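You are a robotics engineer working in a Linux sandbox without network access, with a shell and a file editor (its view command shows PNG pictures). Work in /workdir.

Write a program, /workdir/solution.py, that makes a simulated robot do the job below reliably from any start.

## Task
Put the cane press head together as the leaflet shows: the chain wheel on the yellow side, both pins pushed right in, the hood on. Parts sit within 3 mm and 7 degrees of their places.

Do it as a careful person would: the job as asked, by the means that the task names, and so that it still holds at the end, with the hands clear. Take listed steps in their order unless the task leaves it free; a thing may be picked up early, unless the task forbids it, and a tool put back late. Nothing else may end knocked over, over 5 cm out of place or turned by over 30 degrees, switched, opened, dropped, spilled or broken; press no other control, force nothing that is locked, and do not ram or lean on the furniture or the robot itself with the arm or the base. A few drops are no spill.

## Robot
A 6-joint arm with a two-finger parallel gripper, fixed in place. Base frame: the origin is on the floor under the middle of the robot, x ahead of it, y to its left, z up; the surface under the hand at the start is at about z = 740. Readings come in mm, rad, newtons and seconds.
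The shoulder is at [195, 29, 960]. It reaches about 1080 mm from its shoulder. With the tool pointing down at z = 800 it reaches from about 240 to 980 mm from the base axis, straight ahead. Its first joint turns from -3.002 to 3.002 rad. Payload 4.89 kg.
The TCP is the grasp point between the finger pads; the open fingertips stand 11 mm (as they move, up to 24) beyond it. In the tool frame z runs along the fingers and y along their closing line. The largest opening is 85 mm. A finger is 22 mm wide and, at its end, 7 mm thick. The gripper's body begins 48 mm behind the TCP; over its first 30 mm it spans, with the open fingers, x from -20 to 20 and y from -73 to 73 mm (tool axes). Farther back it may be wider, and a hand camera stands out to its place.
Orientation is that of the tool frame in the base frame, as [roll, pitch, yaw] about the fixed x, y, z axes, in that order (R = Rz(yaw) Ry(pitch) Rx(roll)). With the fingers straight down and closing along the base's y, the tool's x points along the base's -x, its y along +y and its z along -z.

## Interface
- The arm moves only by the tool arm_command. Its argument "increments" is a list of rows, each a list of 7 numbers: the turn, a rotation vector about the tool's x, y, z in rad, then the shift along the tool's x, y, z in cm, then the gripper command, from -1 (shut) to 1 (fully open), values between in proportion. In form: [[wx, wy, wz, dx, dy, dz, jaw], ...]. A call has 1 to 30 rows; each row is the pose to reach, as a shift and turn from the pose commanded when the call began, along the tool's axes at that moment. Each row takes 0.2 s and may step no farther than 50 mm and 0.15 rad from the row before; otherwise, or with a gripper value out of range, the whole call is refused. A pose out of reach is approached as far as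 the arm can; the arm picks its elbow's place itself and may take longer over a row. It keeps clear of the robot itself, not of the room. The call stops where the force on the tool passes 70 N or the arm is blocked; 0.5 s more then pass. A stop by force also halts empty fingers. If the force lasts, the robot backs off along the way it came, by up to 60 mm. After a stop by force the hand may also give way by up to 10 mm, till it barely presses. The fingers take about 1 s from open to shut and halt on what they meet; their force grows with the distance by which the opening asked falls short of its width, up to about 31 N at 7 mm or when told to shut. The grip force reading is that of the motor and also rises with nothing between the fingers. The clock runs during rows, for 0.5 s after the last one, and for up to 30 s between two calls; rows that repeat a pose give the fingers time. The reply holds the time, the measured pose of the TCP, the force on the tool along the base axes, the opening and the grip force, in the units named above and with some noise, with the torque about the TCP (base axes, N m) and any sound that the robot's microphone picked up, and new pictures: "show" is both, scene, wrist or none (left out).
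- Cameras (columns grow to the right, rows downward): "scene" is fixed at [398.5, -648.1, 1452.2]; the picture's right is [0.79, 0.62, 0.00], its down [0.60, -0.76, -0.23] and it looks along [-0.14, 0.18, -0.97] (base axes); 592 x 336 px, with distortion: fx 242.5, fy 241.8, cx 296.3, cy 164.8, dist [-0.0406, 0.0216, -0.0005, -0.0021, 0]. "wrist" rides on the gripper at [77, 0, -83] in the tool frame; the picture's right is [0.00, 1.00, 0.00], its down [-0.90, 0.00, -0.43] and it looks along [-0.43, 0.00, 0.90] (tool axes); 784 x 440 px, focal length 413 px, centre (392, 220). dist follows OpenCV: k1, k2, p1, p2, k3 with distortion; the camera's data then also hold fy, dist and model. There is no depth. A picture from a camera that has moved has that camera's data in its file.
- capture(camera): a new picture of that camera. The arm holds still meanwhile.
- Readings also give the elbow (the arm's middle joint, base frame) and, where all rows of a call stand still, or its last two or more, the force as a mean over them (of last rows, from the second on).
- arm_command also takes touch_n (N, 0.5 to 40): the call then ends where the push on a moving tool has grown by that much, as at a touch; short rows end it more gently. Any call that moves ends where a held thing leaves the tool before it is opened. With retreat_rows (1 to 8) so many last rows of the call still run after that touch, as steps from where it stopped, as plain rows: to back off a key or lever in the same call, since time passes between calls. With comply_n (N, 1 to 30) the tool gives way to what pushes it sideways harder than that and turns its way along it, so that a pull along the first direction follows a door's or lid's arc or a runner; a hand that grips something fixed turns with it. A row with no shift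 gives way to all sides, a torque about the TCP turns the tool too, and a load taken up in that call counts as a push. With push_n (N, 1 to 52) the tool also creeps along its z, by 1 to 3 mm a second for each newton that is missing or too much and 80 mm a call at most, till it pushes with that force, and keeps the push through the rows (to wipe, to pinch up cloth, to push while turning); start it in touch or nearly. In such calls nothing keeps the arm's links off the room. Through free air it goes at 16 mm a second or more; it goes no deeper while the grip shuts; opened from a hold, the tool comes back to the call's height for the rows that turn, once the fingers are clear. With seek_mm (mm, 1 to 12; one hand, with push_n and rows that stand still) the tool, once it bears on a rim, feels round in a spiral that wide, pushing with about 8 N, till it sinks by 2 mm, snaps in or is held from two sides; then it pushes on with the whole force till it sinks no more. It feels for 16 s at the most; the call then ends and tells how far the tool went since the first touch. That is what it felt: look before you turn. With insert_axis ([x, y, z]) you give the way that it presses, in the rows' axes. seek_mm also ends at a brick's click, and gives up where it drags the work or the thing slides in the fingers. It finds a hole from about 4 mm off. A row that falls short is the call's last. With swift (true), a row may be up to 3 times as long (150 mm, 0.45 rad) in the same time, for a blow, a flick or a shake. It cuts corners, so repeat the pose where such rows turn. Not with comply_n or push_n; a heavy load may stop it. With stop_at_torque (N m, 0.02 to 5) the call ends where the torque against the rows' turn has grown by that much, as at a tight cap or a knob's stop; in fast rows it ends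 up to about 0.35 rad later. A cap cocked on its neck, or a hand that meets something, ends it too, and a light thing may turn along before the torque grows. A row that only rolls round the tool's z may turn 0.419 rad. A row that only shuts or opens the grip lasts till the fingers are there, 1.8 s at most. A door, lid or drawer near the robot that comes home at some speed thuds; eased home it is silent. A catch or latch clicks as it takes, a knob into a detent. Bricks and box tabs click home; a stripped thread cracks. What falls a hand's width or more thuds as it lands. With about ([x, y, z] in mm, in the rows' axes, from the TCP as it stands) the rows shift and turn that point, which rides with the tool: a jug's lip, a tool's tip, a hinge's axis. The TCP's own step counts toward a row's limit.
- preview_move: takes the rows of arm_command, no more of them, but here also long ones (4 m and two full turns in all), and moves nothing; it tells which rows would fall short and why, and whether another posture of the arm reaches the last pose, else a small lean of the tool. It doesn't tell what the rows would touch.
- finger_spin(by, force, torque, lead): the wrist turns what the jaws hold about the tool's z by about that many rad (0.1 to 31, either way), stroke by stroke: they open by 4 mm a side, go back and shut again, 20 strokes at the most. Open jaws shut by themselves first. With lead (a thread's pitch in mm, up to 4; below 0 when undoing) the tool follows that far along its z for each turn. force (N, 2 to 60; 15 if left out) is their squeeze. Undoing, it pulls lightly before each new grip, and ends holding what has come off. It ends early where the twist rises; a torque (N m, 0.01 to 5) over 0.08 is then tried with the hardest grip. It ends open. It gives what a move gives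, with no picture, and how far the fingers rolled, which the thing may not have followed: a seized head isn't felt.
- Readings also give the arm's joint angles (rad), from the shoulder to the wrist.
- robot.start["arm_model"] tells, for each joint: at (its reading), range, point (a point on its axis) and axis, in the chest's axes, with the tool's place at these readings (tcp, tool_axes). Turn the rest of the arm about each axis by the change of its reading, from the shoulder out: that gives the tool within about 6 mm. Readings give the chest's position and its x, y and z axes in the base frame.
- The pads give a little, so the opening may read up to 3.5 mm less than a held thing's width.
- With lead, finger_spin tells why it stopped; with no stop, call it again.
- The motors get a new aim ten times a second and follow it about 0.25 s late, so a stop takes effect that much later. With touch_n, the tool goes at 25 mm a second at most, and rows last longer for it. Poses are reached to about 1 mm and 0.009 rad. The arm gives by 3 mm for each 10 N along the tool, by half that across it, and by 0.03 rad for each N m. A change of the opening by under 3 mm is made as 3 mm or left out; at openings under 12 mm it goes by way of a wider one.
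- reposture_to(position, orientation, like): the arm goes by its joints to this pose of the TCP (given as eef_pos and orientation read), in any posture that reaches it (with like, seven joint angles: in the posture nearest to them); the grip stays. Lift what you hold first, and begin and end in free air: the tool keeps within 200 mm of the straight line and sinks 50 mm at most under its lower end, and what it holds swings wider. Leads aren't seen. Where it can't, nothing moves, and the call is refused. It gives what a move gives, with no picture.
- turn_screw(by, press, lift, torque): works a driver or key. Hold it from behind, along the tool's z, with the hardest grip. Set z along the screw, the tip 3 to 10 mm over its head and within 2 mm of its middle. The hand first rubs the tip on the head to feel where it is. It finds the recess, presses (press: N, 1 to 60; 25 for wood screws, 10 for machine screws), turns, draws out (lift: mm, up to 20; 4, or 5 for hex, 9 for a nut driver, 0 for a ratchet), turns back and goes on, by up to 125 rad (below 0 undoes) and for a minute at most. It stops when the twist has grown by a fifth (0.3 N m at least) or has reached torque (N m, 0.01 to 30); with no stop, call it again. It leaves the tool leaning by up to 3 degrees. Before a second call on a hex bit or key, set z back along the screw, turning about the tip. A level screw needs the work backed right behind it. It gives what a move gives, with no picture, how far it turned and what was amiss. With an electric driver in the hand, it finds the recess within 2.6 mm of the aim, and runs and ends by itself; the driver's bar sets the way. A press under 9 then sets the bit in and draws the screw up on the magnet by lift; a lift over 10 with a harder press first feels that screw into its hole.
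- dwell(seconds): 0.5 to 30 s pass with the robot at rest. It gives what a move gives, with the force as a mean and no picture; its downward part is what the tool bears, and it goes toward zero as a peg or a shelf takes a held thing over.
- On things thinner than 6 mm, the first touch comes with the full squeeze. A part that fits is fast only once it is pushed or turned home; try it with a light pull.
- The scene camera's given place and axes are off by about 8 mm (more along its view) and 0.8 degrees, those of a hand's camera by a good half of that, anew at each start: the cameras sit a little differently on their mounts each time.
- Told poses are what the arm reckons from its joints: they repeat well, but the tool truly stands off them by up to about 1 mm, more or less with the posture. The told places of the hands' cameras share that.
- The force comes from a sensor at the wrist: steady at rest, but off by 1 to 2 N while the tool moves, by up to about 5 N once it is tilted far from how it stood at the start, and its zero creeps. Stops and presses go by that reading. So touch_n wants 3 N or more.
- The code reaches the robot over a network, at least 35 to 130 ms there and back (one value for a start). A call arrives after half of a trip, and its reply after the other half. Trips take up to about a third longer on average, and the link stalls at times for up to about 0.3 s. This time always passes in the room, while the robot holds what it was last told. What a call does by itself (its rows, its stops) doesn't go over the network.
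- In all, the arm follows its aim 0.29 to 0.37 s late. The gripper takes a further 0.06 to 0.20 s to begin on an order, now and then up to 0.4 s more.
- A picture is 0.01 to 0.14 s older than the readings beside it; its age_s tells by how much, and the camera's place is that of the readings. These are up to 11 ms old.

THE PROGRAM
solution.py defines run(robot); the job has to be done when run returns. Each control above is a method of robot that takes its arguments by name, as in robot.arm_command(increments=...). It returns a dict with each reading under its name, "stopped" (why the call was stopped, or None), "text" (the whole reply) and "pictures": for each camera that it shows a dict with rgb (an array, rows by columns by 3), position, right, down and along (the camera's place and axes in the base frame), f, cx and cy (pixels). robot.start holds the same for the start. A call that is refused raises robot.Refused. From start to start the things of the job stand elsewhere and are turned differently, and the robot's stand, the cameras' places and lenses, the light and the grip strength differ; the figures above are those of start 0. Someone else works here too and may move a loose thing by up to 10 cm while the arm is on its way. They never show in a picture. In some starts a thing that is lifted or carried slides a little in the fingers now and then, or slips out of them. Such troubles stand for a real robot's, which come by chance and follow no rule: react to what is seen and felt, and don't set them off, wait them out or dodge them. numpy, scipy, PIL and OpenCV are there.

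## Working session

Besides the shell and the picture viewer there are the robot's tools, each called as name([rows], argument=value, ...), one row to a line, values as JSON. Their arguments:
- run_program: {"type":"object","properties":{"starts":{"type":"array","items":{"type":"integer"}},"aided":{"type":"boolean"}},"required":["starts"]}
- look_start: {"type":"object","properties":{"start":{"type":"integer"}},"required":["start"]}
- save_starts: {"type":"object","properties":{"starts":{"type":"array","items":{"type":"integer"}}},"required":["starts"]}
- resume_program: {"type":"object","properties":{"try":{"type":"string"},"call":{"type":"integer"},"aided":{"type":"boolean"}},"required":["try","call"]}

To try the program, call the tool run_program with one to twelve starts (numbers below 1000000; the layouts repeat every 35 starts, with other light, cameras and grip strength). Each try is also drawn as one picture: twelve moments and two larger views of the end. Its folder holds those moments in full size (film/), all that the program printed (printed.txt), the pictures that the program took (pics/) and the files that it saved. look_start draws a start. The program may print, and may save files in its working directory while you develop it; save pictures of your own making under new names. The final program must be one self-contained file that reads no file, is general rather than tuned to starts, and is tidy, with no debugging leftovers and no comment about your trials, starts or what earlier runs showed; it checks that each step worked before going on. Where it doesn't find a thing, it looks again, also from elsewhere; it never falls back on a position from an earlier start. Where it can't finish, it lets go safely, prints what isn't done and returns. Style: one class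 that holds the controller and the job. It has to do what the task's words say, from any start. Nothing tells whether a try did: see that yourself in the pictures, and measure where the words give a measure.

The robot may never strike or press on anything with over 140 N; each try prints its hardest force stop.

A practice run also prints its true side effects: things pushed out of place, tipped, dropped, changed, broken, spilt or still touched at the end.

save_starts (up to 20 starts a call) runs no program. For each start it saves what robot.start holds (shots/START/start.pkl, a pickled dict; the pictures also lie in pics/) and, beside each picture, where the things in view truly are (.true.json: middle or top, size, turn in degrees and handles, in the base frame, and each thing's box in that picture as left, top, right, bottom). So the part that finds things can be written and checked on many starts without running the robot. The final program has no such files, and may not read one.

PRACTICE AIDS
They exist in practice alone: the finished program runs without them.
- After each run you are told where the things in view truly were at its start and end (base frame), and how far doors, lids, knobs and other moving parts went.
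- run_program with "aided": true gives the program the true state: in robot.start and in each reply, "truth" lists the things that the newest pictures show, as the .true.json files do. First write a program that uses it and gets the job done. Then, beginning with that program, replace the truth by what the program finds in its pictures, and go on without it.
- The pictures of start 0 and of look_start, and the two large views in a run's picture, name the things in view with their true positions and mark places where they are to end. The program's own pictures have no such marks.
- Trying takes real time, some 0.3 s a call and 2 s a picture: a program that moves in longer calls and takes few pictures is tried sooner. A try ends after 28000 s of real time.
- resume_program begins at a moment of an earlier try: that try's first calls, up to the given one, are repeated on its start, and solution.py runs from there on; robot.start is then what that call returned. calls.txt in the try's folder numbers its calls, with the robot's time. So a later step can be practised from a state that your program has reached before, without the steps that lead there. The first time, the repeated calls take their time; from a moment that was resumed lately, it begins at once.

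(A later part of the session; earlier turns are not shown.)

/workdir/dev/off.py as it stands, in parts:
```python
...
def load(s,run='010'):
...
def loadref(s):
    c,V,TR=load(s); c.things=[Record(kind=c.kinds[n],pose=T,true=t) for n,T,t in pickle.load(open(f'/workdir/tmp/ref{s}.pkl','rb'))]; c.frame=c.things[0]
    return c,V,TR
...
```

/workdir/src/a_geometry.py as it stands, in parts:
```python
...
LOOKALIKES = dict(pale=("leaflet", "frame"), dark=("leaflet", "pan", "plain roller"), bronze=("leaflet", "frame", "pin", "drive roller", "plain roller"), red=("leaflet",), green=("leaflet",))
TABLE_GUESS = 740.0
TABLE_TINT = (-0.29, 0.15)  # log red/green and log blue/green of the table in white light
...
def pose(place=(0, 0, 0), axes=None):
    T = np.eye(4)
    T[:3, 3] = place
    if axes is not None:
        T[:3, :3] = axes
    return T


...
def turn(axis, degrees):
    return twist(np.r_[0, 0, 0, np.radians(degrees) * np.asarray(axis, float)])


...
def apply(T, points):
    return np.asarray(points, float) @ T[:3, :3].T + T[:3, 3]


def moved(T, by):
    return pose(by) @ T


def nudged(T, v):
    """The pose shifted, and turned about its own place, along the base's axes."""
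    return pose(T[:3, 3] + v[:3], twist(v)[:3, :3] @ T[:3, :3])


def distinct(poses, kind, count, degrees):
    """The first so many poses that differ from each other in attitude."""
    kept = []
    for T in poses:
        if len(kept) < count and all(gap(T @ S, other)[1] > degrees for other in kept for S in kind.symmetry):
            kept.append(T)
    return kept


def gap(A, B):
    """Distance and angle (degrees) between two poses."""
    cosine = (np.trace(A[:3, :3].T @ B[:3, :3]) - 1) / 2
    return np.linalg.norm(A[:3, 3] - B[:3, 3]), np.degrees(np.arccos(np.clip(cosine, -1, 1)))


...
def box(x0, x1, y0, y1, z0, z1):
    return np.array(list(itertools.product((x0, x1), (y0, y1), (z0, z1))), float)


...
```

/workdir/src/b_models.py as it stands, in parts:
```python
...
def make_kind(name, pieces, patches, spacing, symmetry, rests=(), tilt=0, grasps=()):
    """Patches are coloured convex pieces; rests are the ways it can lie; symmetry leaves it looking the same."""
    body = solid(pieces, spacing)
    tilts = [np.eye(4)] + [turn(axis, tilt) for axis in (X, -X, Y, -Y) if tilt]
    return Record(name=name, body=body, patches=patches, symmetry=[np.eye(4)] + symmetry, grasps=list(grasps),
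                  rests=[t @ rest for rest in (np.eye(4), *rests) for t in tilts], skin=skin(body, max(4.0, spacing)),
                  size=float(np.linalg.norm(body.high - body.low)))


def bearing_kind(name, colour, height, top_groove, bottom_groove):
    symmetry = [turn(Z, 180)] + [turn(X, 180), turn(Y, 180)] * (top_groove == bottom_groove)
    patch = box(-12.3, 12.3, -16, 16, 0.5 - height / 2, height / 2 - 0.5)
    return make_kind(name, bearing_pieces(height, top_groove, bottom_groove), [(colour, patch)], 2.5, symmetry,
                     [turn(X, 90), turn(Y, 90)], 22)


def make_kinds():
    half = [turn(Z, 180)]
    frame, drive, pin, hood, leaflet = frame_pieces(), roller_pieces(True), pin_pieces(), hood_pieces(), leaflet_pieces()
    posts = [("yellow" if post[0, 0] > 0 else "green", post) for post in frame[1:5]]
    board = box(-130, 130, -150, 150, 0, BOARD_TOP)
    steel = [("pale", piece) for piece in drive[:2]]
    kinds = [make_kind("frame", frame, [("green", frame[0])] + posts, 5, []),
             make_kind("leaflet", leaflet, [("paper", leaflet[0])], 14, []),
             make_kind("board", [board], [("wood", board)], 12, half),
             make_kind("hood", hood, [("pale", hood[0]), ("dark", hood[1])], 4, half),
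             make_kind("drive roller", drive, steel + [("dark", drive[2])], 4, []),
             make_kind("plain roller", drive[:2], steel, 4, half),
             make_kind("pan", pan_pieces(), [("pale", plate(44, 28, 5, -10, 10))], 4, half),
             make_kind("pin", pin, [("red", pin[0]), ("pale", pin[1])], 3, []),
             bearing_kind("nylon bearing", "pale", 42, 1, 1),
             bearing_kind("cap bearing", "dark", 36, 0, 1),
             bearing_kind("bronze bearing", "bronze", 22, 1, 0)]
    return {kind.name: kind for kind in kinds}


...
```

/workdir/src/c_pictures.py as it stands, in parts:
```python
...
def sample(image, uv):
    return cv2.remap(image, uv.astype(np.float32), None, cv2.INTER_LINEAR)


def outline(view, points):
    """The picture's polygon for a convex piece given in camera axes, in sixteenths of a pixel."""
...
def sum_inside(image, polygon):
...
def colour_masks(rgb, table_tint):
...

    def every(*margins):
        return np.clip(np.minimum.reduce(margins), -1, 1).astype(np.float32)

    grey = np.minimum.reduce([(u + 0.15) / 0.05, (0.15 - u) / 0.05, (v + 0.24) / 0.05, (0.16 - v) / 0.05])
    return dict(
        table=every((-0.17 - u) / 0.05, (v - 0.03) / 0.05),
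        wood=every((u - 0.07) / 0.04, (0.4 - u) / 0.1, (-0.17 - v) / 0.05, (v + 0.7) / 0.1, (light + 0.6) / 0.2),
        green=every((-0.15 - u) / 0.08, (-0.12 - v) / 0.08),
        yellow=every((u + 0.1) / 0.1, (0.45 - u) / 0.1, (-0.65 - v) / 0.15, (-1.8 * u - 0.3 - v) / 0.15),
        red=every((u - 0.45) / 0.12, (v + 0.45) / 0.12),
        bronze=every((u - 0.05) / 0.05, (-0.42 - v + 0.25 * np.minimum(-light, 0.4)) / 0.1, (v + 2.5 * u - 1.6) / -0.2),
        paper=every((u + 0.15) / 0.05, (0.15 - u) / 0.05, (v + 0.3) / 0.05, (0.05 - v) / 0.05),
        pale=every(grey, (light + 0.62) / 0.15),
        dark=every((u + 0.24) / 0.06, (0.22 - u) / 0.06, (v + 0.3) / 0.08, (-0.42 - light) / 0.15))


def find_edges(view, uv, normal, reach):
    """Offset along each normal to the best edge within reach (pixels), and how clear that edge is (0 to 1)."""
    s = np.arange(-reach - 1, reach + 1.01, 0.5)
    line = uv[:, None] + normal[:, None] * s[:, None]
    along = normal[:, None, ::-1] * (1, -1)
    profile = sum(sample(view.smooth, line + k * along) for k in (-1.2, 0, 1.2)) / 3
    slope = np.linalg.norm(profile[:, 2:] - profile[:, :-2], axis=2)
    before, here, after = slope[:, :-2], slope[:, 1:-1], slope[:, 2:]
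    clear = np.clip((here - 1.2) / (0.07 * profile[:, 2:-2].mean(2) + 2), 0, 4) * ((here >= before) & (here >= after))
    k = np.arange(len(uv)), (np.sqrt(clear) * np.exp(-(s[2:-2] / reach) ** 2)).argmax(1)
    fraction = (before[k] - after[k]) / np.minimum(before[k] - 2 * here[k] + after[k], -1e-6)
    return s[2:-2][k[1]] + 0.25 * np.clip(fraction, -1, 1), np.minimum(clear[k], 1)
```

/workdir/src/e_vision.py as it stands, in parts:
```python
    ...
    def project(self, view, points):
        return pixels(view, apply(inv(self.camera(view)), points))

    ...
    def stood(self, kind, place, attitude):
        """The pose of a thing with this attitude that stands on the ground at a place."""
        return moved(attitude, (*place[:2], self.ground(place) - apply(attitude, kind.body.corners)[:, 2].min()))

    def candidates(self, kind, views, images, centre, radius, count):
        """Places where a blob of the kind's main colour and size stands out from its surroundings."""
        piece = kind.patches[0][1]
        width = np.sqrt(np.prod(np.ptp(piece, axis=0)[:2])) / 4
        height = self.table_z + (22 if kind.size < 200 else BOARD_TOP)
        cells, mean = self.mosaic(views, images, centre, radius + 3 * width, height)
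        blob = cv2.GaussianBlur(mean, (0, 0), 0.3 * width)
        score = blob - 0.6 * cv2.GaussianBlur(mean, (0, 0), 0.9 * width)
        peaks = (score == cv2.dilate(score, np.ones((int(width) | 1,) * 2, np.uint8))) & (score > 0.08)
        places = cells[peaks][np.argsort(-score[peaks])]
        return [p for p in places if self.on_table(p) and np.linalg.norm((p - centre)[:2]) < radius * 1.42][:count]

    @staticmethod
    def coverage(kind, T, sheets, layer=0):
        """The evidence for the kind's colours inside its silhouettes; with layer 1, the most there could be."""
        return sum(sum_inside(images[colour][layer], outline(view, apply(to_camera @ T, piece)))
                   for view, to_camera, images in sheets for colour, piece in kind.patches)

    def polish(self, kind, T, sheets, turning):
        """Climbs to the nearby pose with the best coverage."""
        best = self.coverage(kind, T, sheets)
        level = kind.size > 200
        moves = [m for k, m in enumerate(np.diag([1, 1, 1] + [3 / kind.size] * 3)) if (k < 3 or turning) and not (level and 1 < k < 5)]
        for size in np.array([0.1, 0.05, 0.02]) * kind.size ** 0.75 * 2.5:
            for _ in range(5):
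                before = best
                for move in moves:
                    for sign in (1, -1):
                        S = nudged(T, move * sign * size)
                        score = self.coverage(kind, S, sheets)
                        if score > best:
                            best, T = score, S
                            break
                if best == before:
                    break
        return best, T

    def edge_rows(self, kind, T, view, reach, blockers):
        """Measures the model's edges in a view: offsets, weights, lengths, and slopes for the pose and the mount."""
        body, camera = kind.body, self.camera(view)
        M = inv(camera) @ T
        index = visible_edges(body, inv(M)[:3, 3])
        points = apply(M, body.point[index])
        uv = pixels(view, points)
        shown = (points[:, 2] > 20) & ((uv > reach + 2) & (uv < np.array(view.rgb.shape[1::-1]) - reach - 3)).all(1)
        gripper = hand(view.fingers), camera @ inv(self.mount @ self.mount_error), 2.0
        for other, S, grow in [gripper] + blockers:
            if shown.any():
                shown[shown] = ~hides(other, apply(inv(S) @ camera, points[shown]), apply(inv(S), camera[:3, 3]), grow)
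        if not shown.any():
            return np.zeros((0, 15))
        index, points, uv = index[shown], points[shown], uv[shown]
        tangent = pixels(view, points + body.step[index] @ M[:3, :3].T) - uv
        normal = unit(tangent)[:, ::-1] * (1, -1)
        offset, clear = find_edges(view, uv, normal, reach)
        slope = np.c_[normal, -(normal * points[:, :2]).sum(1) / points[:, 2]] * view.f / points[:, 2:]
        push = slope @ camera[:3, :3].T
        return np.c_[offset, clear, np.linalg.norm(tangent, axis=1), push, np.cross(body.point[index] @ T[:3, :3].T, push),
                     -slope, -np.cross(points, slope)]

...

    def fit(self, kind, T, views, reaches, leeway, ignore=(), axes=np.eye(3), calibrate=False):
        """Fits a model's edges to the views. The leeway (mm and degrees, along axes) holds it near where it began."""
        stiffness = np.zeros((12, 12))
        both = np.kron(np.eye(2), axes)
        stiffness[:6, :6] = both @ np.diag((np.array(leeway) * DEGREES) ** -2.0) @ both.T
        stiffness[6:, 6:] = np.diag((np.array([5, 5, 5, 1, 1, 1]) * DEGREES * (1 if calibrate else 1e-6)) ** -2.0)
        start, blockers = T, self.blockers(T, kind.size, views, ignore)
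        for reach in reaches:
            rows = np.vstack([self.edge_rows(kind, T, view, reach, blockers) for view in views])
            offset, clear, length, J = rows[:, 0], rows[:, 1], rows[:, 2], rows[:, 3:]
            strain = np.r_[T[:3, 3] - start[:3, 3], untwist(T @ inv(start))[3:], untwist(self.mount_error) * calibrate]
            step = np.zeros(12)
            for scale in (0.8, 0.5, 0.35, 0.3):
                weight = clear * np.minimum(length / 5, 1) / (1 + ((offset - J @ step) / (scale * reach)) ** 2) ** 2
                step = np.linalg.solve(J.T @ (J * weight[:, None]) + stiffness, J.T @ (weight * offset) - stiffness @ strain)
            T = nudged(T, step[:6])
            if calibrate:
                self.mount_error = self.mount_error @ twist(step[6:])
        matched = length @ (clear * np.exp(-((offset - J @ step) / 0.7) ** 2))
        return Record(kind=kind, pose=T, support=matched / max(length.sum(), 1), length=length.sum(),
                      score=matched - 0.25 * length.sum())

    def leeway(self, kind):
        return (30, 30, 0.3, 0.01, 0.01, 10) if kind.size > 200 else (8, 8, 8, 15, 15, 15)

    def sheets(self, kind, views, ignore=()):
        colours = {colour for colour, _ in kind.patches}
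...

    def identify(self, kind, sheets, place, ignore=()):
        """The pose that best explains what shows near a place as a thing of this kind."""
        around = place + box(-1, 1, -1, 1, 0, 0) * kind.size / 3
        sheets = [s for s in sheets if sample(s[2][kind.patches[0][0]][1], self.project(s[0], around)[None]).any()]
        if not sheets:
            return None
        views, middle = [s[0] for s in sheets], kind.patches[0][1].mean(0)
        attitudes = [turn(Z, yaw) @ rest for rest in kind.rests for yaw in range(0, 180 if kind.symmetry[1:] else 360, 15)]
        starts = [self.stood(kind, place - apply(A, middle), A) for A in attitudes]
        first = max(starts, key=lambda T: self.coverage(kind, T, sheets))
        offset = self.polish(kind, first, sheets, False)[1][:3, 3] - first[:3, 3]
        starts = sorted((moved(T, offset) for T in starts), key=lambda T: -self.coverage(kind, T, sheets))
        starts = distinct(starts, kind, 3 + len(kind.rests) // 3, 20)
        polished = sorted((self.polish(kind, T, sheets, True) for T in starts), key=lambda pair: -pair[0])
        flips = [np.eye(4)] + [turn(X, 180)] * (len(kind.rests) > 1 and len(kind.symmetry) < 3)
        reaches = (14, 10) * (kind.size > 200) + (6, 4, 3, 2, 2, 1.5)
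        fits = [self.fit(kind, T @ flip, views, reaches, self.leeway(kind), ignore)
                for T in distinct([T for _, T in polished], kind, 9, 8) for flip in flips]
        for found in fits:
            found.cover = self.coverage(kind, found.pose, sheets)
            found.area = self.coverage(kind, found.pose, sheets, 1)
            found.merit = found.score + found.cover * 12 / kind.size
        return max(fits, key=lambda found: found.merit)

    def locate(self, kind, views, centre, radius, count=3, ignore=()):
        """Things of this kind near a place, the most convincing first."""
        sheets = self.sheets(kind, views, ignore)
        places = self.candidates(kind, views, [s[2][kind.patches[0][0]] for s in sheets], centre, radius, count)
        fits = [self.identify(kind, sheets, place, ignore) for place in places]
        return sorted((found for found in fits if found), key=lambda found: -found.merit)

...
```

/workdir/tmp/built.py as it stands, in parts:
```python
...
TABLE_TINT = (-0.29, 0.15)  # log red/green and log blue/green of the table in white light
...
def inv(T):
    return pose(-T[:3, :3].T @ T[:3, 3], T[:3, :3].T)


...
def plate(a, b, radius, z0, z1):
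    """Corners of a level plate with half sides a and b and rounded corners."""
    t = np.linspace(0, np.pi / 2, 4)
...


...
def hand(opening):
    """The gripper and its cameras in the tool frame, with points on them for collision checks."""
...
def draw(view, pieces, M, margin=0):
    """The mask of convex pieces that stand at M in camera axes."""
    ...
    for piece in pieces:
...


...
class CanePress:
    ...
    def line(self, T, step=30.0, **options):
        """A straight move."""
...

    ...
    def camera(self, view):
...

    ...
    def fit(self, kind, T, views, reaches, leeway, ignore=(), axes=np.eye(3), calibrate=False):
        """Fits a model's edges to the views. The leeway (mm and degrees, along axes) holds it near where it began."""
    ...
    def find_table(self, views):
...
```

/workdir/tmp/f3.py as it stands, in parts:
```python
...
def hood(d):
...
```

View /workdir/tmp/a.png

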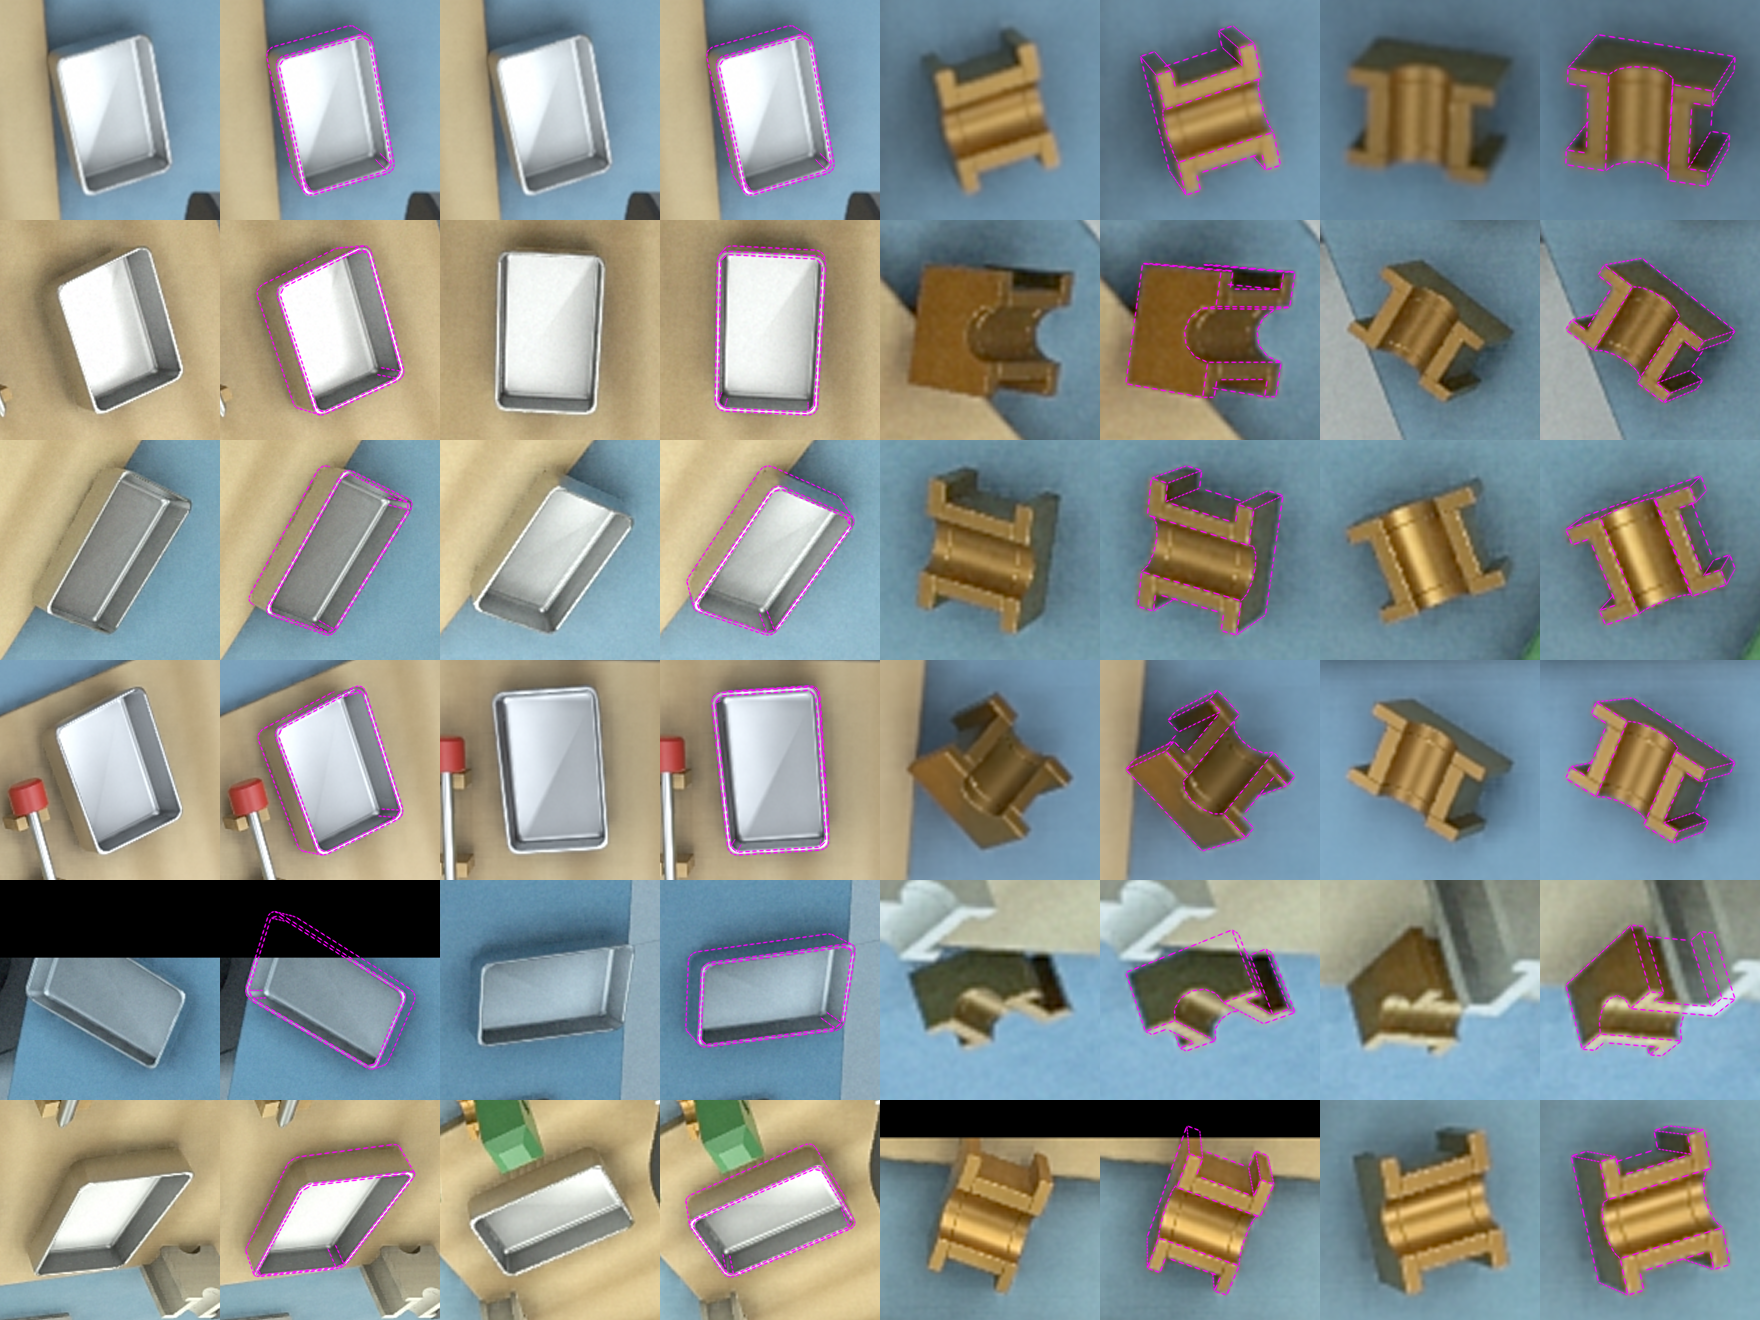

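```bash
cd /workdir && cat > tmp/lab.py <<'E'
sys_path=__import__('sys').path.insert(0,'/workdir/dev')
from off import *
def feats(rgb,tint):
    log=np.log(cv2.GaussianBlur(rgb,(0,0),0.8)+4)
    u=log[...,0]-log[...,1]-tint[0]+TABLE_TINT[0]; v=log[...,2]-log[...,1]-tint[1]+TABLE_TINT[1]
    on=np.hypot(u-TABLE_TINT[0],v-TABLE_TINT[1])<.1
    L=log[...,1]-(np.percentile(log[...,1][on],60) if on.mean()>.02 else 5.)
    return np.dstack([u,v,L])
D={}; rng=np.random.default_rng(0)
def er(m,k=1): return cv2.erode(m.astype(np.uint8),np.ones((2*k+1,)*2,np.uint8))>0
for s in [3,4,9,13,15,21,24,25,27,28,30,34]:
    c,V,TR=loadref(s); c.find_table(V[1:])
    for v in V[1:]:
        Fe=feats(v.rgb,c.table_tint); W=inv(c.camera(v))
        hnd=draw(v,hand(85).pieces,inv(c.mount@c.mount_error),8)
        S=[draw(v,t.kind.body.pieces,W@t.pose) for t in c.things]; Sd=[cv2.dilate(m.astype(np.uint8),np.ones((5,5),np.uint8))>0 for m in S]
        def add(n,m,k=400):
            P=Fe[m&~hnd]
            if len(P): D.setdefault(n,[]).append(P[rng.choice(len(P),min(k,len(P)),replace=False)])
        anyp=np.any([m for m,t in zip(Sd,c.things) if t.kind.name!='board'],0); near=cv2.dilate(np.any([m for m,t in zip(S,c.things) if t.kind.size<200],0).astype(np.uint8),np.ones((25,25),np.uint8))>0
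        tb=er(draw(v,[np.c_[c.table_edge[:,0],np.full(len(c.table_edge),c.table_z)]],W),12)&~np.any(Sd,0)
        add('table',tb,200); add('table',tb&near,200)
        for i,t in enumerate(c.things):
            n=t.kind.name; oth=np.any([m for j,m in enumerate(Sd) if j!=i and c.things[j].kind.name!='board'],0)
            if n=='board': add('wood',er(S[i],2)&~anyp,200); add('wood',er(S[i],2)&~anyp&near,300); continue
            if n=='leaflet': add('paper',er(S[i],5)&~oth,200); continue
            if n=='frame':
                y=draw(v,[p for k,p in t.kind.patches if k=='yellow']+[t.kind.body.pieces[5]],W@t.pose,2); g=draw(v,[p for k,p in t.kind.patches[1:] if k=='green'],W@t.pose,2)
                add('green',er(S[i],2)&~y&~oth); add('yellow',er(draw(v,[p for k,p in t.kind.patches if k=='yellow'],W@t.pose),2)&~g); continue
            if c.fit(t.kind,t.pose,[v],(1.5,),(.1,)*6,ignore=[t]).support<.45: continue
            if 'bearing' in n: add(n.split()[0],er(S[i])&~oth)
            elif n=='pin': add('red',er(draw(v,t.kind.body.pieces[:1],W@t.pose))&~oth)
            elif n=='pan': add('pan',er(draw(v,[plate(44,28,5,9.9,10)],W@t.pose))&~oth)
            elif n=='hood': kn=draw(v,t.kind.body.pieces[1:2],W@t.pose); add('hood',er(draw(v,[plate(72,34,2,-7.6,-7.5)],W@t.pose),2)&~draw(v,t.kind.body.pieces[1:],W@t.pose,2)&~oth); add('knob',er(kn)&~oth)
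            else:
                add('roller',er(draw(v,t.kind.body.pieces[:1],W@t.pose))&~oth)
                if n[0]=='d': add('wheel',er(draw(v,t.kind.body.pieces[2:],W@t.pose))&~oth&~draw(v,t.kind.body.pieces[:2],W@t.pose))
D={k:np.vstack(v) for k,v in D.items()}; pickle.dump(D,open('tmp/lab.pkl','wb'))
E
python tmp/lab.py; cat > tmp/pl.py <<'E'
import pickle,numpy as np,cv2
D=pickle.load(open('tmp/lab.pkl','rb'))
R=[(-0.9,1.5),(-1.8,0.6),(-2.4,0.8)]; N=300
def H(P,a,b):
    h=np.histogram2d(P[:,b],P[:,a],N//2,[R[b],R[a]])[0][::-1]/len(P); return cv2.resize(np.clip(np.log1p(h*2e4)/5,0,1),(N,N),interpolation=cv2.INTER_NEAREST)
rows=[]
for grp in (['bronze','yellow'],['cap','knob'],['nylon','wheel'],['pan','roller'],['hood','paper'],['red','green']):
    row=[]
    for k in grp:
        for a,b in ((0,1),(0,2),(1,2)):
            im=(np.dstack([H(D['table'],a,b),H(D[k],a,b),H(D['wood'],a,b)])*255).astype(np.uint8)
            for t in np.arange(-2,1.6,.5):
                x=int((t-R[a][0])/np.ptp(R[a])*N); y=int(N-(t-R[b][0])/np.ptp(R[b])*N); col=(90,)*3 if t==0 else (40,)*3
                o=np.zeros_like(im); cv2.line(o,(x,0),(x,N),col); cv2.line(o,(0,y),(N,y),col); im=np.maximum(im,o)
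            cv2.putText(im,k+' '+'uvL'[a]+'uvL'[b],(5,N-8),0,.5,(255,255,255)); im[0]=im[:,0]=255; row.append(im)
    rows.append(np.hstack(row))
cv2.imwrite('tmp/a.png',np.vstack(rows))
E
python tmp/pl.py
```

```text
(no output)
```

View /workdir/tmp/a.png

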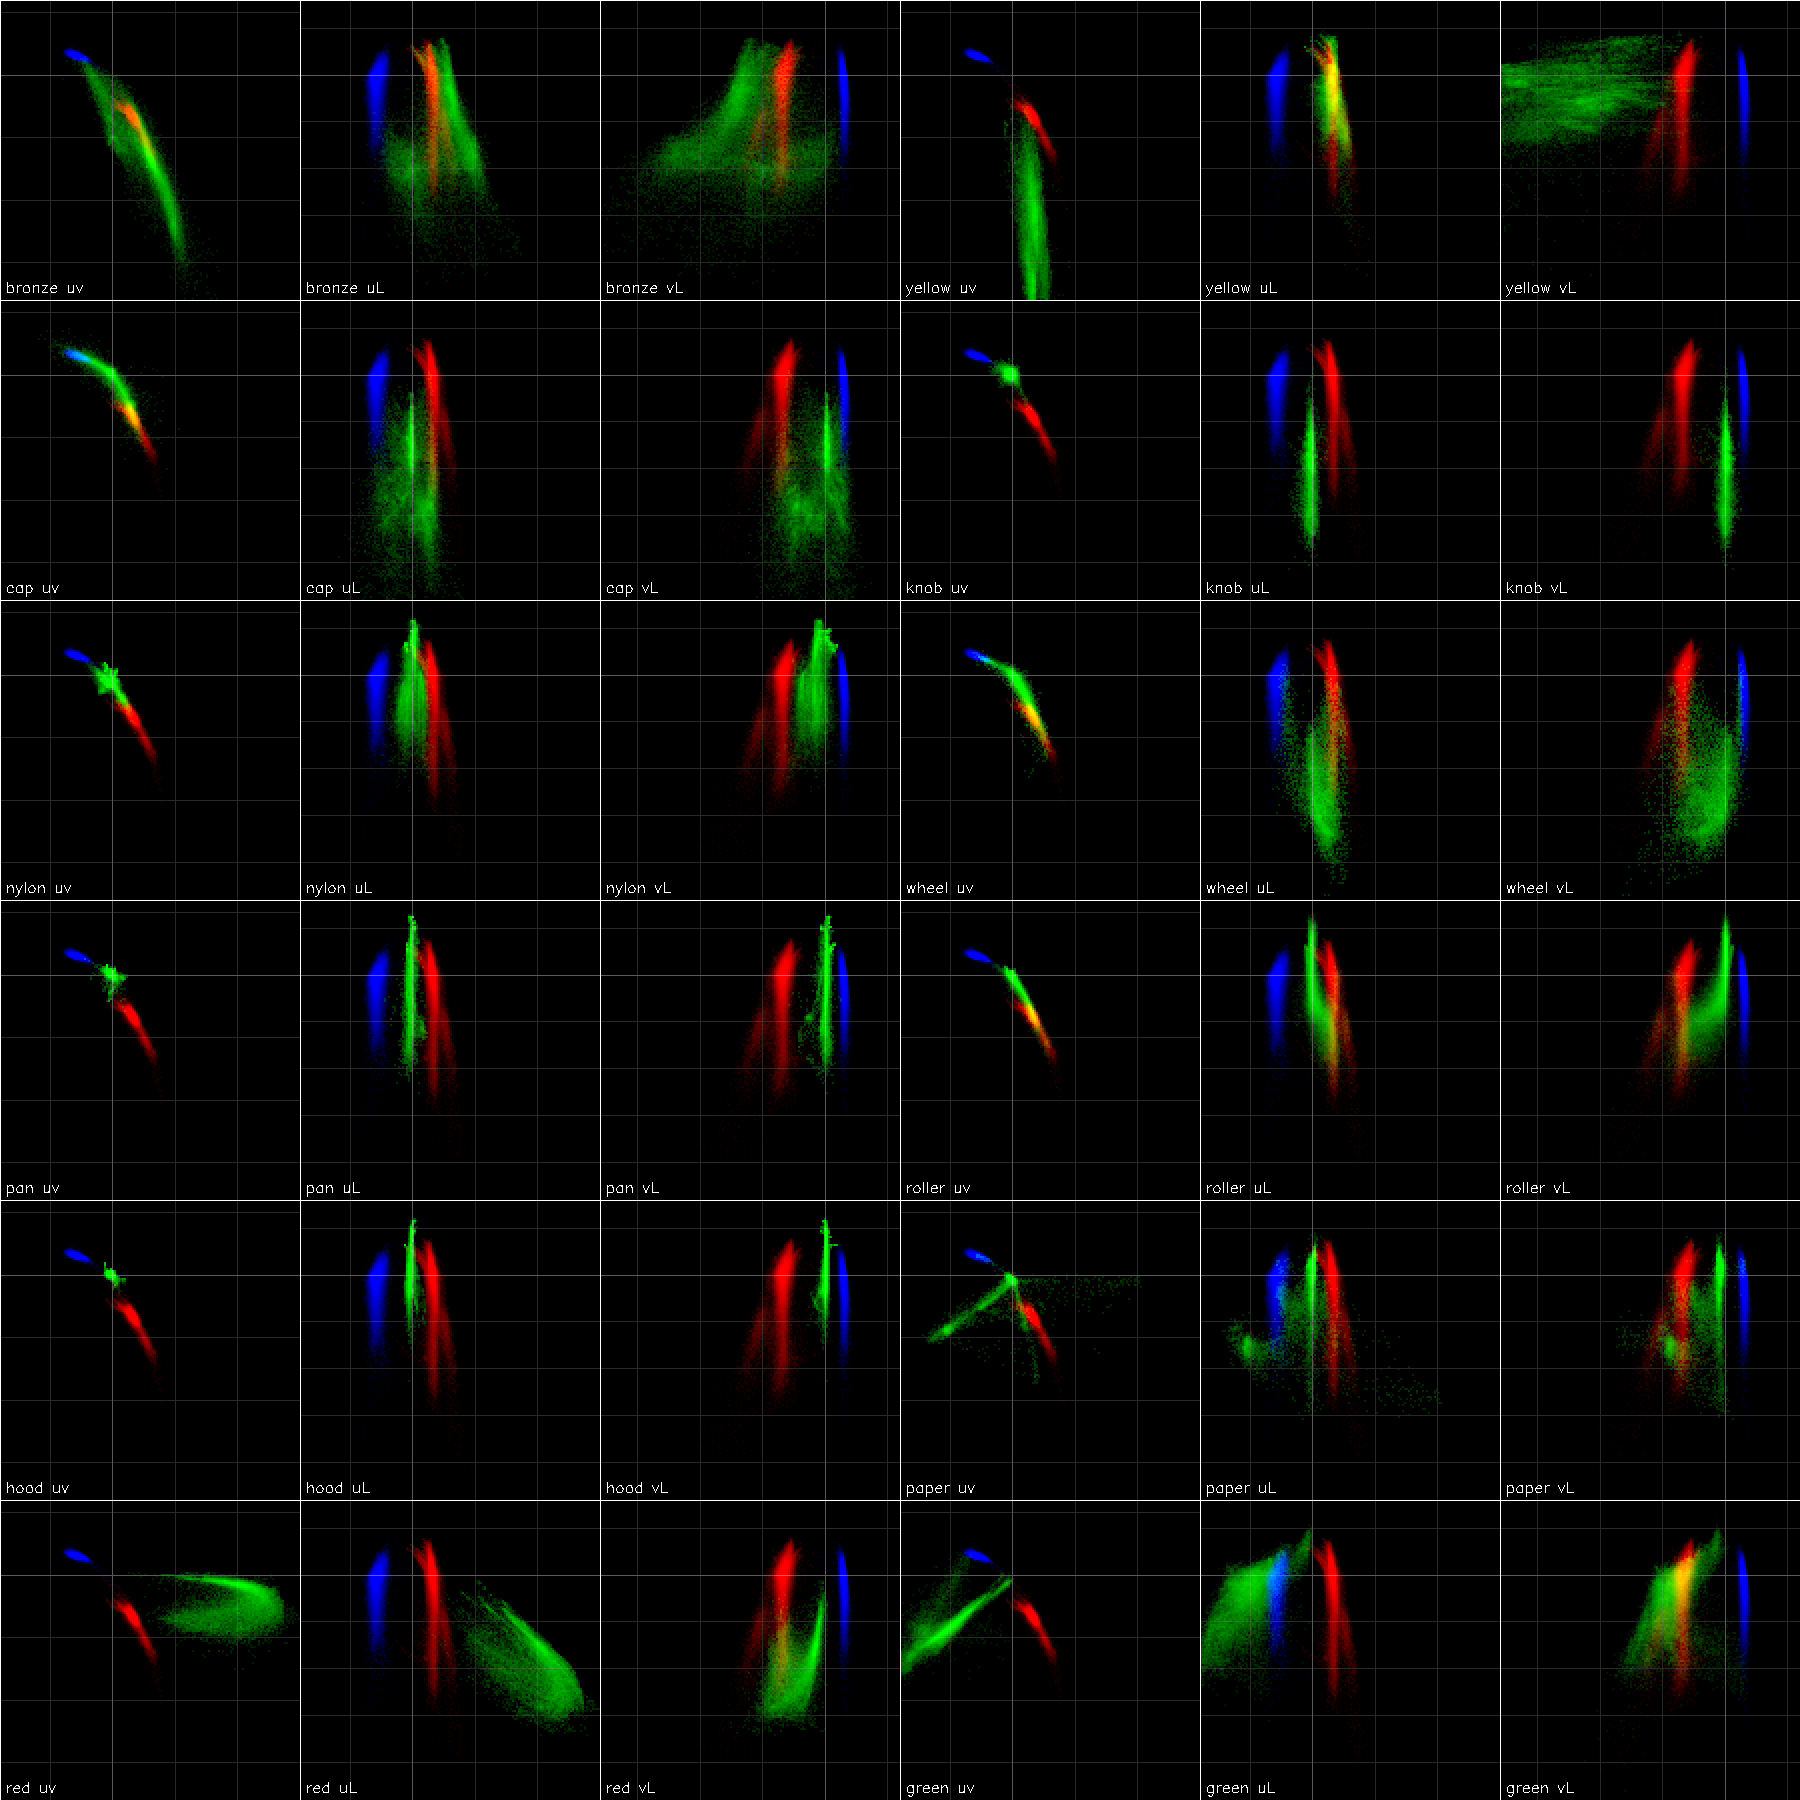

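```bash
cd /workdir && python - <<'E'
s=open('src/c_pictures.py').read()
i=s.index("    def every(*margins):"); j=s.index("def find_edges")
s=s[:i]+'''    def every(*margins):
        return np.clip(np.minimum.reduce(margins), -1, 1).astype(np.float32)

    grey = every((u + 0.15) / 0.04, (0.12 - u) / 0.04, (v + 0.19 - 0.1 * np.clip(light, -0.4, 0.3)) / 0.04, (0.12 - v) / 0.04)
    olive = every((u + 0.2) / 0.05, (0.08 - u) / 0.04, (0.08 - v) / 0.05, (-0.5 - light) / 0.1)
    return dict(
        table=every((-0.16 - u) / 0.04, (v - 0.05) / 0.04),
        wood=every(u / 0.03, (0.42 - u) / 0.06, (-0.16 - v) / 0.04, (v + 0.75) / 0.1),
        green=every((-0.13 - u) / 0.06, (-0.1 - v) / 0.06),
        yellow=every(u / 0.06, (0.38 - u) / 0.06, (-0.65 - v) / 0.12),
        red=every((u - 0.42) / 0.1, (v + 0.55) / 0.1),
        paper=grey,
        pale=np.minimum(grey, np.clip((light + 0.55) / 0.15, -0.3, 1)),
        dark=np.maximum(every(grey, (-0.3 - light) / 0.12), every((-1.0 - light) / 0.2, (v + 0.5) / 0.1)),
        bronze=np.maximum(every((u - 0.1) / 0.05, (-0.47 + 0.1 * np.clip(light, -0.6, 0.4) - v) / 0.07), np.minimum(olive, 0.2)))


'''+s[j:]
open('src/c_pictures.py','w').write(s)

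s=open('src/b_models.py').read()
s=s.replace('[("pale", hood[0]), ("dark", hood[1])], 4, half)','[("pale", plate(72.5, 34.5, 2.5, -8, -7.5)), ("dark", hood[1])], 4, half, tilt=10)')
s=s.replace('[("pale", plate(44, 28, 5, -10, 10))], 4, half)','[("pale", plate(44, 28, 5, 9, 10))], 4, half, tilt=11)')
open('src/b_models.py','w').write(s)

s=open('src/e_vision.py').read()
i=s.index("    @staticmethod\n    def coverage"); j=s.index("    def edge_rows")
s=s[:i]+'''    @staticmethod
    def coverage(patches, T, sheets, layer=0):
        """The evidence for the patches' colours inside their silhouettes; with layer 1, the most there could be."""
        return sum(sum_inside(images[colour][layer], outline(view, apply(to_camera @ T, piece)))
                   for view, to_camera, images in sheets for colour, piece in patches)

    def colour_match(self, kind, T, sheets):
        """How well the least convincing of the kind's colours shows where it should, from -1 to 1."""
        groups = [[patch for patch in kind.patches if patch[0] == colour] for colour in sheets[0][2]]
        return min(self.coverage(group, T, sheets) / (self.coverage(group, T, sheets, 1) + 50) for group in groups)

    def polish(self, kind, T, sheets):
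        """Shifts and turns a pose until its silhouettes gather the most colour."""
        best = self.coverage(kind.patches, T, sheets)
        moves = np.diag([1, 1, kind.size < FIXTURE_SIZE, 0, 0, 3 / kind.size])
        for size in np.array([0.25, 0.12, 0.05]) * kind.size ** 0.75:
            for _ in range(6):
                before = best
                for move in np.vstack([moves, -moves]):
                    score = self.coverage(kind.patches, nudged(T, move * size), sheets) if move.any() else best
                    if score > best:
                        best, T = score, nudged(T, move * size)
                if best == before:
                    break
        return T

'''+s[j:]
i=s.index("    def identify("); j=s.index("    def locate(")
s=s[:i]+'''    def identify(self, kind, sheets, place, ignore=(), tries=60):
        """The pose that best explains what shows near a place as a thing of this kind."""
        around = place + box(-1, 1, -1, 1, 0, 0) * kind.size / 4
        shown = [sample(images[kind.patches[0][0]][1], self.project(view, around)[None]).sum() for view, _, images in sheets]
        sheets = [sheets[k] for k in np.argsort(shown)[::-1][:8 if kind.size > FIXTURE_SIZE else 4] if shown[k] > 0]
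        if not sheets:
            return None

        def ranked(poses):
            return sorted(poses, key=lambda T: -self.coverage(kind.patches, T, sheets))

        views, middle = [sheet[0] for sheet in sheets], kind.patches[0][1].mean(0)
        attitudes = [turn(Z, yaw) @ rest for rest in kind.rests for yaw in range(0, 360, 15)]
        starts = ranked(self.stood(kind, place - apply(A, middle), A) for A in distinct(attitudes, kind, 999, 2))
        if len(kind.rests) > 5:
            offset = self.polish(kind, starts[0], sheets)[:3, 3] - starts[0][:3, 3]
            starts = ranked(moved(T, offset) for T in starts)[:tries]
        else:
            starts = [self.polish(kind, T, sheets) for T in distinct(starts, kind, 2 + 2 * len(kind.rests), 8)]
        scale = max(1.0, min(view.f / np.linalg.norm(self.camera(view)[:3, 3] - place) for view in views))
        reaches = np.array([14, 10, 6, 4] if kind.size > FIXTURE_SIZE else [5.5, 4, 2.5]) * scale
        fits = [self.fit(kind, T, views[:9 if kind.size > FIXTURE_SIZE else 3], reaches.round(), ignore=ignore) for T in starts]
        starts = distinct([found.pose for found in sorted(fits, key=lambda found: -found.score)], kind, 5, 6)
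        starts += [starts[0] @ turn(X, 180)] * (len(kind.rests) > 5)
        fits = [self.fit(kind, T, views, (4, 3, 2, 2, 1.5), ignore=ignore) for T in starts]
        for found in fits:
            found.match = self.colour_match(kind, found.pose, sheets)
            found.merit = found.score / (max(other.length for other in fits) + kind.size) + 0.3 * found.match
        return max(fits, key=lambda found: found.merit)

'''+s[j:]
s=s.replace('''    def leeway(self, kind):
        return (30, 30, 0.3, 0.01, 0.01, 10) if kind.size > 200 else (8, 8, 8, 15, 15, 15)

''','')
s=s.replace("def fit(self, kind, T, views, reaches, leeway, ignore=()","def fit(self, kind, T, views, reaches, leeway=None, ignore=()")
s=s.replace('''        stiffness = np.zeros((12, 12))
''','''        leeway = leeway or ((30, 30, 0.3, 0.01, 0.01, 10) if kind.size > FIXTURE_SIZE else (6, 6, 4, 15, 15, 15))
        stiffness = np.zeros((12, 12))
''').replace("kind.size < 200","kind.size < FIXTURE_SIZE").replace("matched - 0.25 * length.sum()","matched - 0.2 * length.sum()")
open('src/e_vision.py','w').write(s)
s=open('src/a_geometry.py').read()
s=s.replace('TABLE_GUESS =','FIXTURE_SIZE = 200.0  # things with a longer diagonal stand level on the table\nTABLE_GUESS =')
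s=s.replace('''    kept = []
    for T in poses:
        if len(kept) < count and all(gap(T @ S, other)[1] > degrees for other in kept for S in kind.symmetry):
            kept.append(T)
    return kept
''','''    kept, taken = [], np.zeros((1, 3, 3))
    for T in poses:
        if len(kept) < count and (taken * T[:3, :3]).sum((1, 2)).max() < 1 + 2 * np.cos(np.radians(degrees)):
            kept.append(T)
            taken = np.concatenate([taken, (T @ kind.symmetry)[:, :3, :3]])
    return kept
''')
open('src/a_geometry.py','w').write(s)
s=open('src/b_models.py').read()
s=s.replace("[turn(X, 90), turn(Y, 90)], 22)","[turn(X, 90), turn(Y, 90), turn(X, 180)], 22)").replace("symmetry=[np.eye(4)] + symmetry","symmetry=np.array([np.eye(4)] + symmetry)")
open('src/b_models.py','w').write(s)
E
cat >> dev/off.py <<'E'
def referr(f,ref):
    L=[t for t in ref if t.kind.name==f.kind.name]
    if not L: return 999,999,None
    t=min(L,key=lambda t:gap(t.pose,f.pose)[0])
    if f.kind.name in('pin','drive roller','plain roller'):
        d=f.pose[:3,0]@t.pose[:3,0]; a=np.degrees(np.arccos(min(1,abs(d) if f.kind.name[:2]=='pl' else d)))
    else: a=min(gap(t.pose@S,f.pose)[1] for S in f.kind.symmetry)
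    return gap(t.pose,f.pose)[0],a,t
E
cat > tmp/v4.py <<'E'
sys_path=__import__('sys').path.insert(0,'/workdir/dev')
from off import *
for s in map(int,sys.argv[1:]):
    c,V,TR=loadref(s); ref=c.things; c.things=ref[:1]; t0=time.time(); V=V[1:]
    c.find_table(V); F=c.frame.pose
    K=c.kinds['leaflet']; sh=c.sheets(K,V)
    f=max([c.identify(K,sh,apply(F,(x,270,0))) for x in (-80,80)],key=lambda f:f.merit); c.things.append(f)
    print(s,'leaflet %.0f %.0f'%referr(f,ref)[:2]); lo=[];hi=[]
    for name,n in [('board',2),('hood',1),('drive roller',1),('plain roller',1),('pan',1),('pin',2),('nylon bearing',2),('cap bearing',2),('bronze bearing',2)]:
        L=c.locate(c.kinds[name],V,F[:3,3],560,count=n+2)
        for i,f in enumerate(L[:n+1]):
            d,a,t=referr(f,ref)
            if (i<n and (d>2.5 or a>4)) or (i==n and f.merit>L[n-1].merit-.2): print('  ',name,i,'%.1f mm %.0f° sup %.2f match %.2f merit %.2f'%(d,a,f.support,f.match,f.merit),np.round(apply(inv(F),f.pose[:3,3])))
            (lo if i<n else hi).append(round(float(f.merit),2))
        c.things+=L[:n]
    print('   min true',min(lo),'max false',max(hi),'time',round(time.time()-t0))
E
export OMP_NUM_THREADS=1 OPENBLAS_NUM_THREADS=1 && time (python tmp/v4.py 3 4 9 13 15 21 > tmp/o1.txt & python tmp/v4.py 24 25 27 28 30 34 > tmp/o2.txt; wait); cat tmp/o1.txt tmp/o2.txt
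```

```text
3 leaflet 0 0
   pan 0 2.4 mm 4° sup 0.55 match 0.90 merit 0.59 [-432.  -75.   12.]
   nylon bearing 1 0.5 mm 26° sup 0.71 match 0.72 merit 0.71 [-124.   56.   18.]
   min true 0.43 max false 0.5 time 41
4 leaflet 0 180
   board 1 28.2 mm 90° sup 0.47 match 0.54 merit 0.41 [293.  48.  -0.]
   cap bearing 1 4.4 mm 0° sup 0.86 match 0.61 merit 0.60 [-436. -129.   14.]
   bronze bearing 1 2.5 mm 14° sup 0.44 match 0.35 merit 0.33 [ -76. -210.    8.]
   bronze bearing 2 348.6 mm 104° sup 0.33 match 0.93 merit 0.33 [ 259. -114.   26.]
   min true 0.33 max false 0.44 time 36
9 leaflet 0 0
   drive roller 0 88.0 mm 0° sup 0.59 match -0.93 merit 0.04 [303.  71.  38.]
   drive roller 1 607.0 mm 27° sup 0.19 match -0.03 merit -0.02 [-284.  133.   13.]
   plain roller 0 87.9 mm 0° sup 0.57 match 0.75 merit 0.57 [304. -16.  38.]
   pin 1 9.6 mm 5° sup 0.40 match -0.10 merit 0.15 [-255. -110.   23.]
   pin 2 472.6 mm 32° sup 0.33 match 0.05 merit 0.12 [-590.  214.   24.]
   nylon bearing 2 369.9 mm 58° sup 0.41 match 0.97 merit 0.45 [-599.  -56.   22.]
   cap bearing 1 201.3 mm 26° sup 0.57 match 0.71 merit 0.56 [ -4. 106.  18.]
   cap bearing 2 0.5 mm 0° sup 0.63 match 0.70 merit 0.52 [-202. -183.   28.]
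   min true 0.04 max false 0.52 time 36
13 leaflet 0 0
   pan 0 2.6 mm 2° sup 0.45 match 0.83 merit 0.47 [-454.   91.   14.]
   nylon bearing 1 326.9 mm 99° sup 0.51 match 0.98 merit 0.58 [-627.  -72.   22.]
   nylon bearing 2 0.1 mm 0° sup 0.62 match 0.44 merit 0.50 [-317.   33.   31.]
   cap bearing 1 8.0 mm 71° sup 0.39 match 0.78 merit 0.39 [-469. -124.   21.]
   bronze bearing 1 702.5 mm 80° sup 0.30 match 0.84 merit 0.32 [581. 166.  47.]
   bronze bearing 2 353.9 mm 165° sup 0.18 match 0.93 merit 0.26 [ 293. -139.   29.]
   min true 0.32 max false 0.5 time 31
15 leaflet 0 0
   pan 0 4.4 mm 4° sup 0.70 match 0.85 merit 0.69 [-419. -146.   12.]
   bronze bearing 1 270.6 mm 99° sup 0.49 match 0.87 merit 0.44 [ -12. -149.   19.]
   bronze bearing 2 0.6 mm 66° sup 0.47 match 0.54 merit 0.40 [-430.  -60.   10.]
   min true 0.44 max false 0.4 time 26
21 leaflet 0 180
   drive roller 0 892.8 mm 2° sup 0.46 match 0.00 merit 0.10 [-449.  500.   33.]
   drive roller 1 88.3 mm 0° sup 0.52 match -0.84 merit 0.04 [261.  62.  37.]
   pin 1 825.2 mm 12° sup 0.27 match 0.07 merit 0.07 [559. 246.  31.]
   pin 2 820.5 mm 9° sup 0.26 match 0.03 merit 0.06 [555. 245.  29.]
   nylon bearing 2 578.1 mm 89° sup 0.41 match 0.92 merit 0.46 [266. -24.  41.]
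   bronze bearing 1 73.4 mm 180° sup 0.62 match 0.47 merit 0.53 [-136. -246.   12.]
   bronze bearing 2 0.2 mm 1° sup 0.59 match 0.51 merit 0.52 [-411. -206.   15.]
   min true 0.07 max false 0.52 time 31
24 leaflet 6 0
   pin 1 5.1 mm 8° sup 0.45 match 0.33 merit 0.32 [-261.  -72.   26.]
   cap bearing 2 184.9 mm 91° sup 0.59 match 0.60 merit 0.55 [-223.   65.   28.]
   bronze bearing 2 132.0 mm 106° sup 0.59 match 0.65 merit 0.52 [-399.   93.   17.]
   min true 0.32 max false 0.55 time 42
25 leaflet 0 0
   cap bearing 2 133.3 mm 180° sup 0.50 match 0.80 merit 0.52 [ -73. -122.   19.]
   min true 0.49 max false 0.52 time 37
27 leaflet 0 0
   min true 0.42 max false 0.41 time 33
28 leaflet 1 0
   nylon bearing 2 356.1 mm 86° sup 0.43 match 0.99 merit 0.50 [-610. -109.   19.]
   cap bearing 1 83.5 mm 91° sup 0.66 match 0.62 merit 0.61 [-310.   82.   28.]
   cap bearing 2 0.8 mm 1° sup 0.72 match 0.66 merit 0.61 [-394.   38.   28.]
   bronze bearing 1 1.9 mm 77° sup 0.53 match 0.47 merit 0.41 [-451.    8.    9.]
   bronze bearing 2 741.6 mm 110° sup 0.35 match 0.82 merit 0.36 [548. 287.  30.]
   min true 0.41 max false 0.61 time 36
30 leaflet 0 0
   nylon bearing 0 0.6 mm 11° sup 0.73 match 0.77 merit 0.72 [-293.   95.   13.]
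   cap bearing 2 178.2 mm 180° sup 0.73 match -0.05 merit 0.50 [-243.   41.   34.]
   min true 0.49 max false 0.5 time 28
34 leaflet 0 180
   drive roller 0 87.6 mm 0° sup 0.51 match -0.91 merit 0.02 [296.  21.  38.]
   plain roller 0 87.8 mm 0° sup 0.52 match 0.77 merit 0.52 [274. -64.  38.]
   nylon bearing 2 458.8 mm 84° sup 0.57 match 0.95 merit 0.54 [-541.  304.   21.]
   bronze bearing 2 126.2 mm 167° sup 0.58 match 0.64 merit 0.51 [-311.  231.   28.]
   min true 0.02 max false 0.54 time 30
real	3m44.267s
user	6m52.780s
sys	0m1.743s
```

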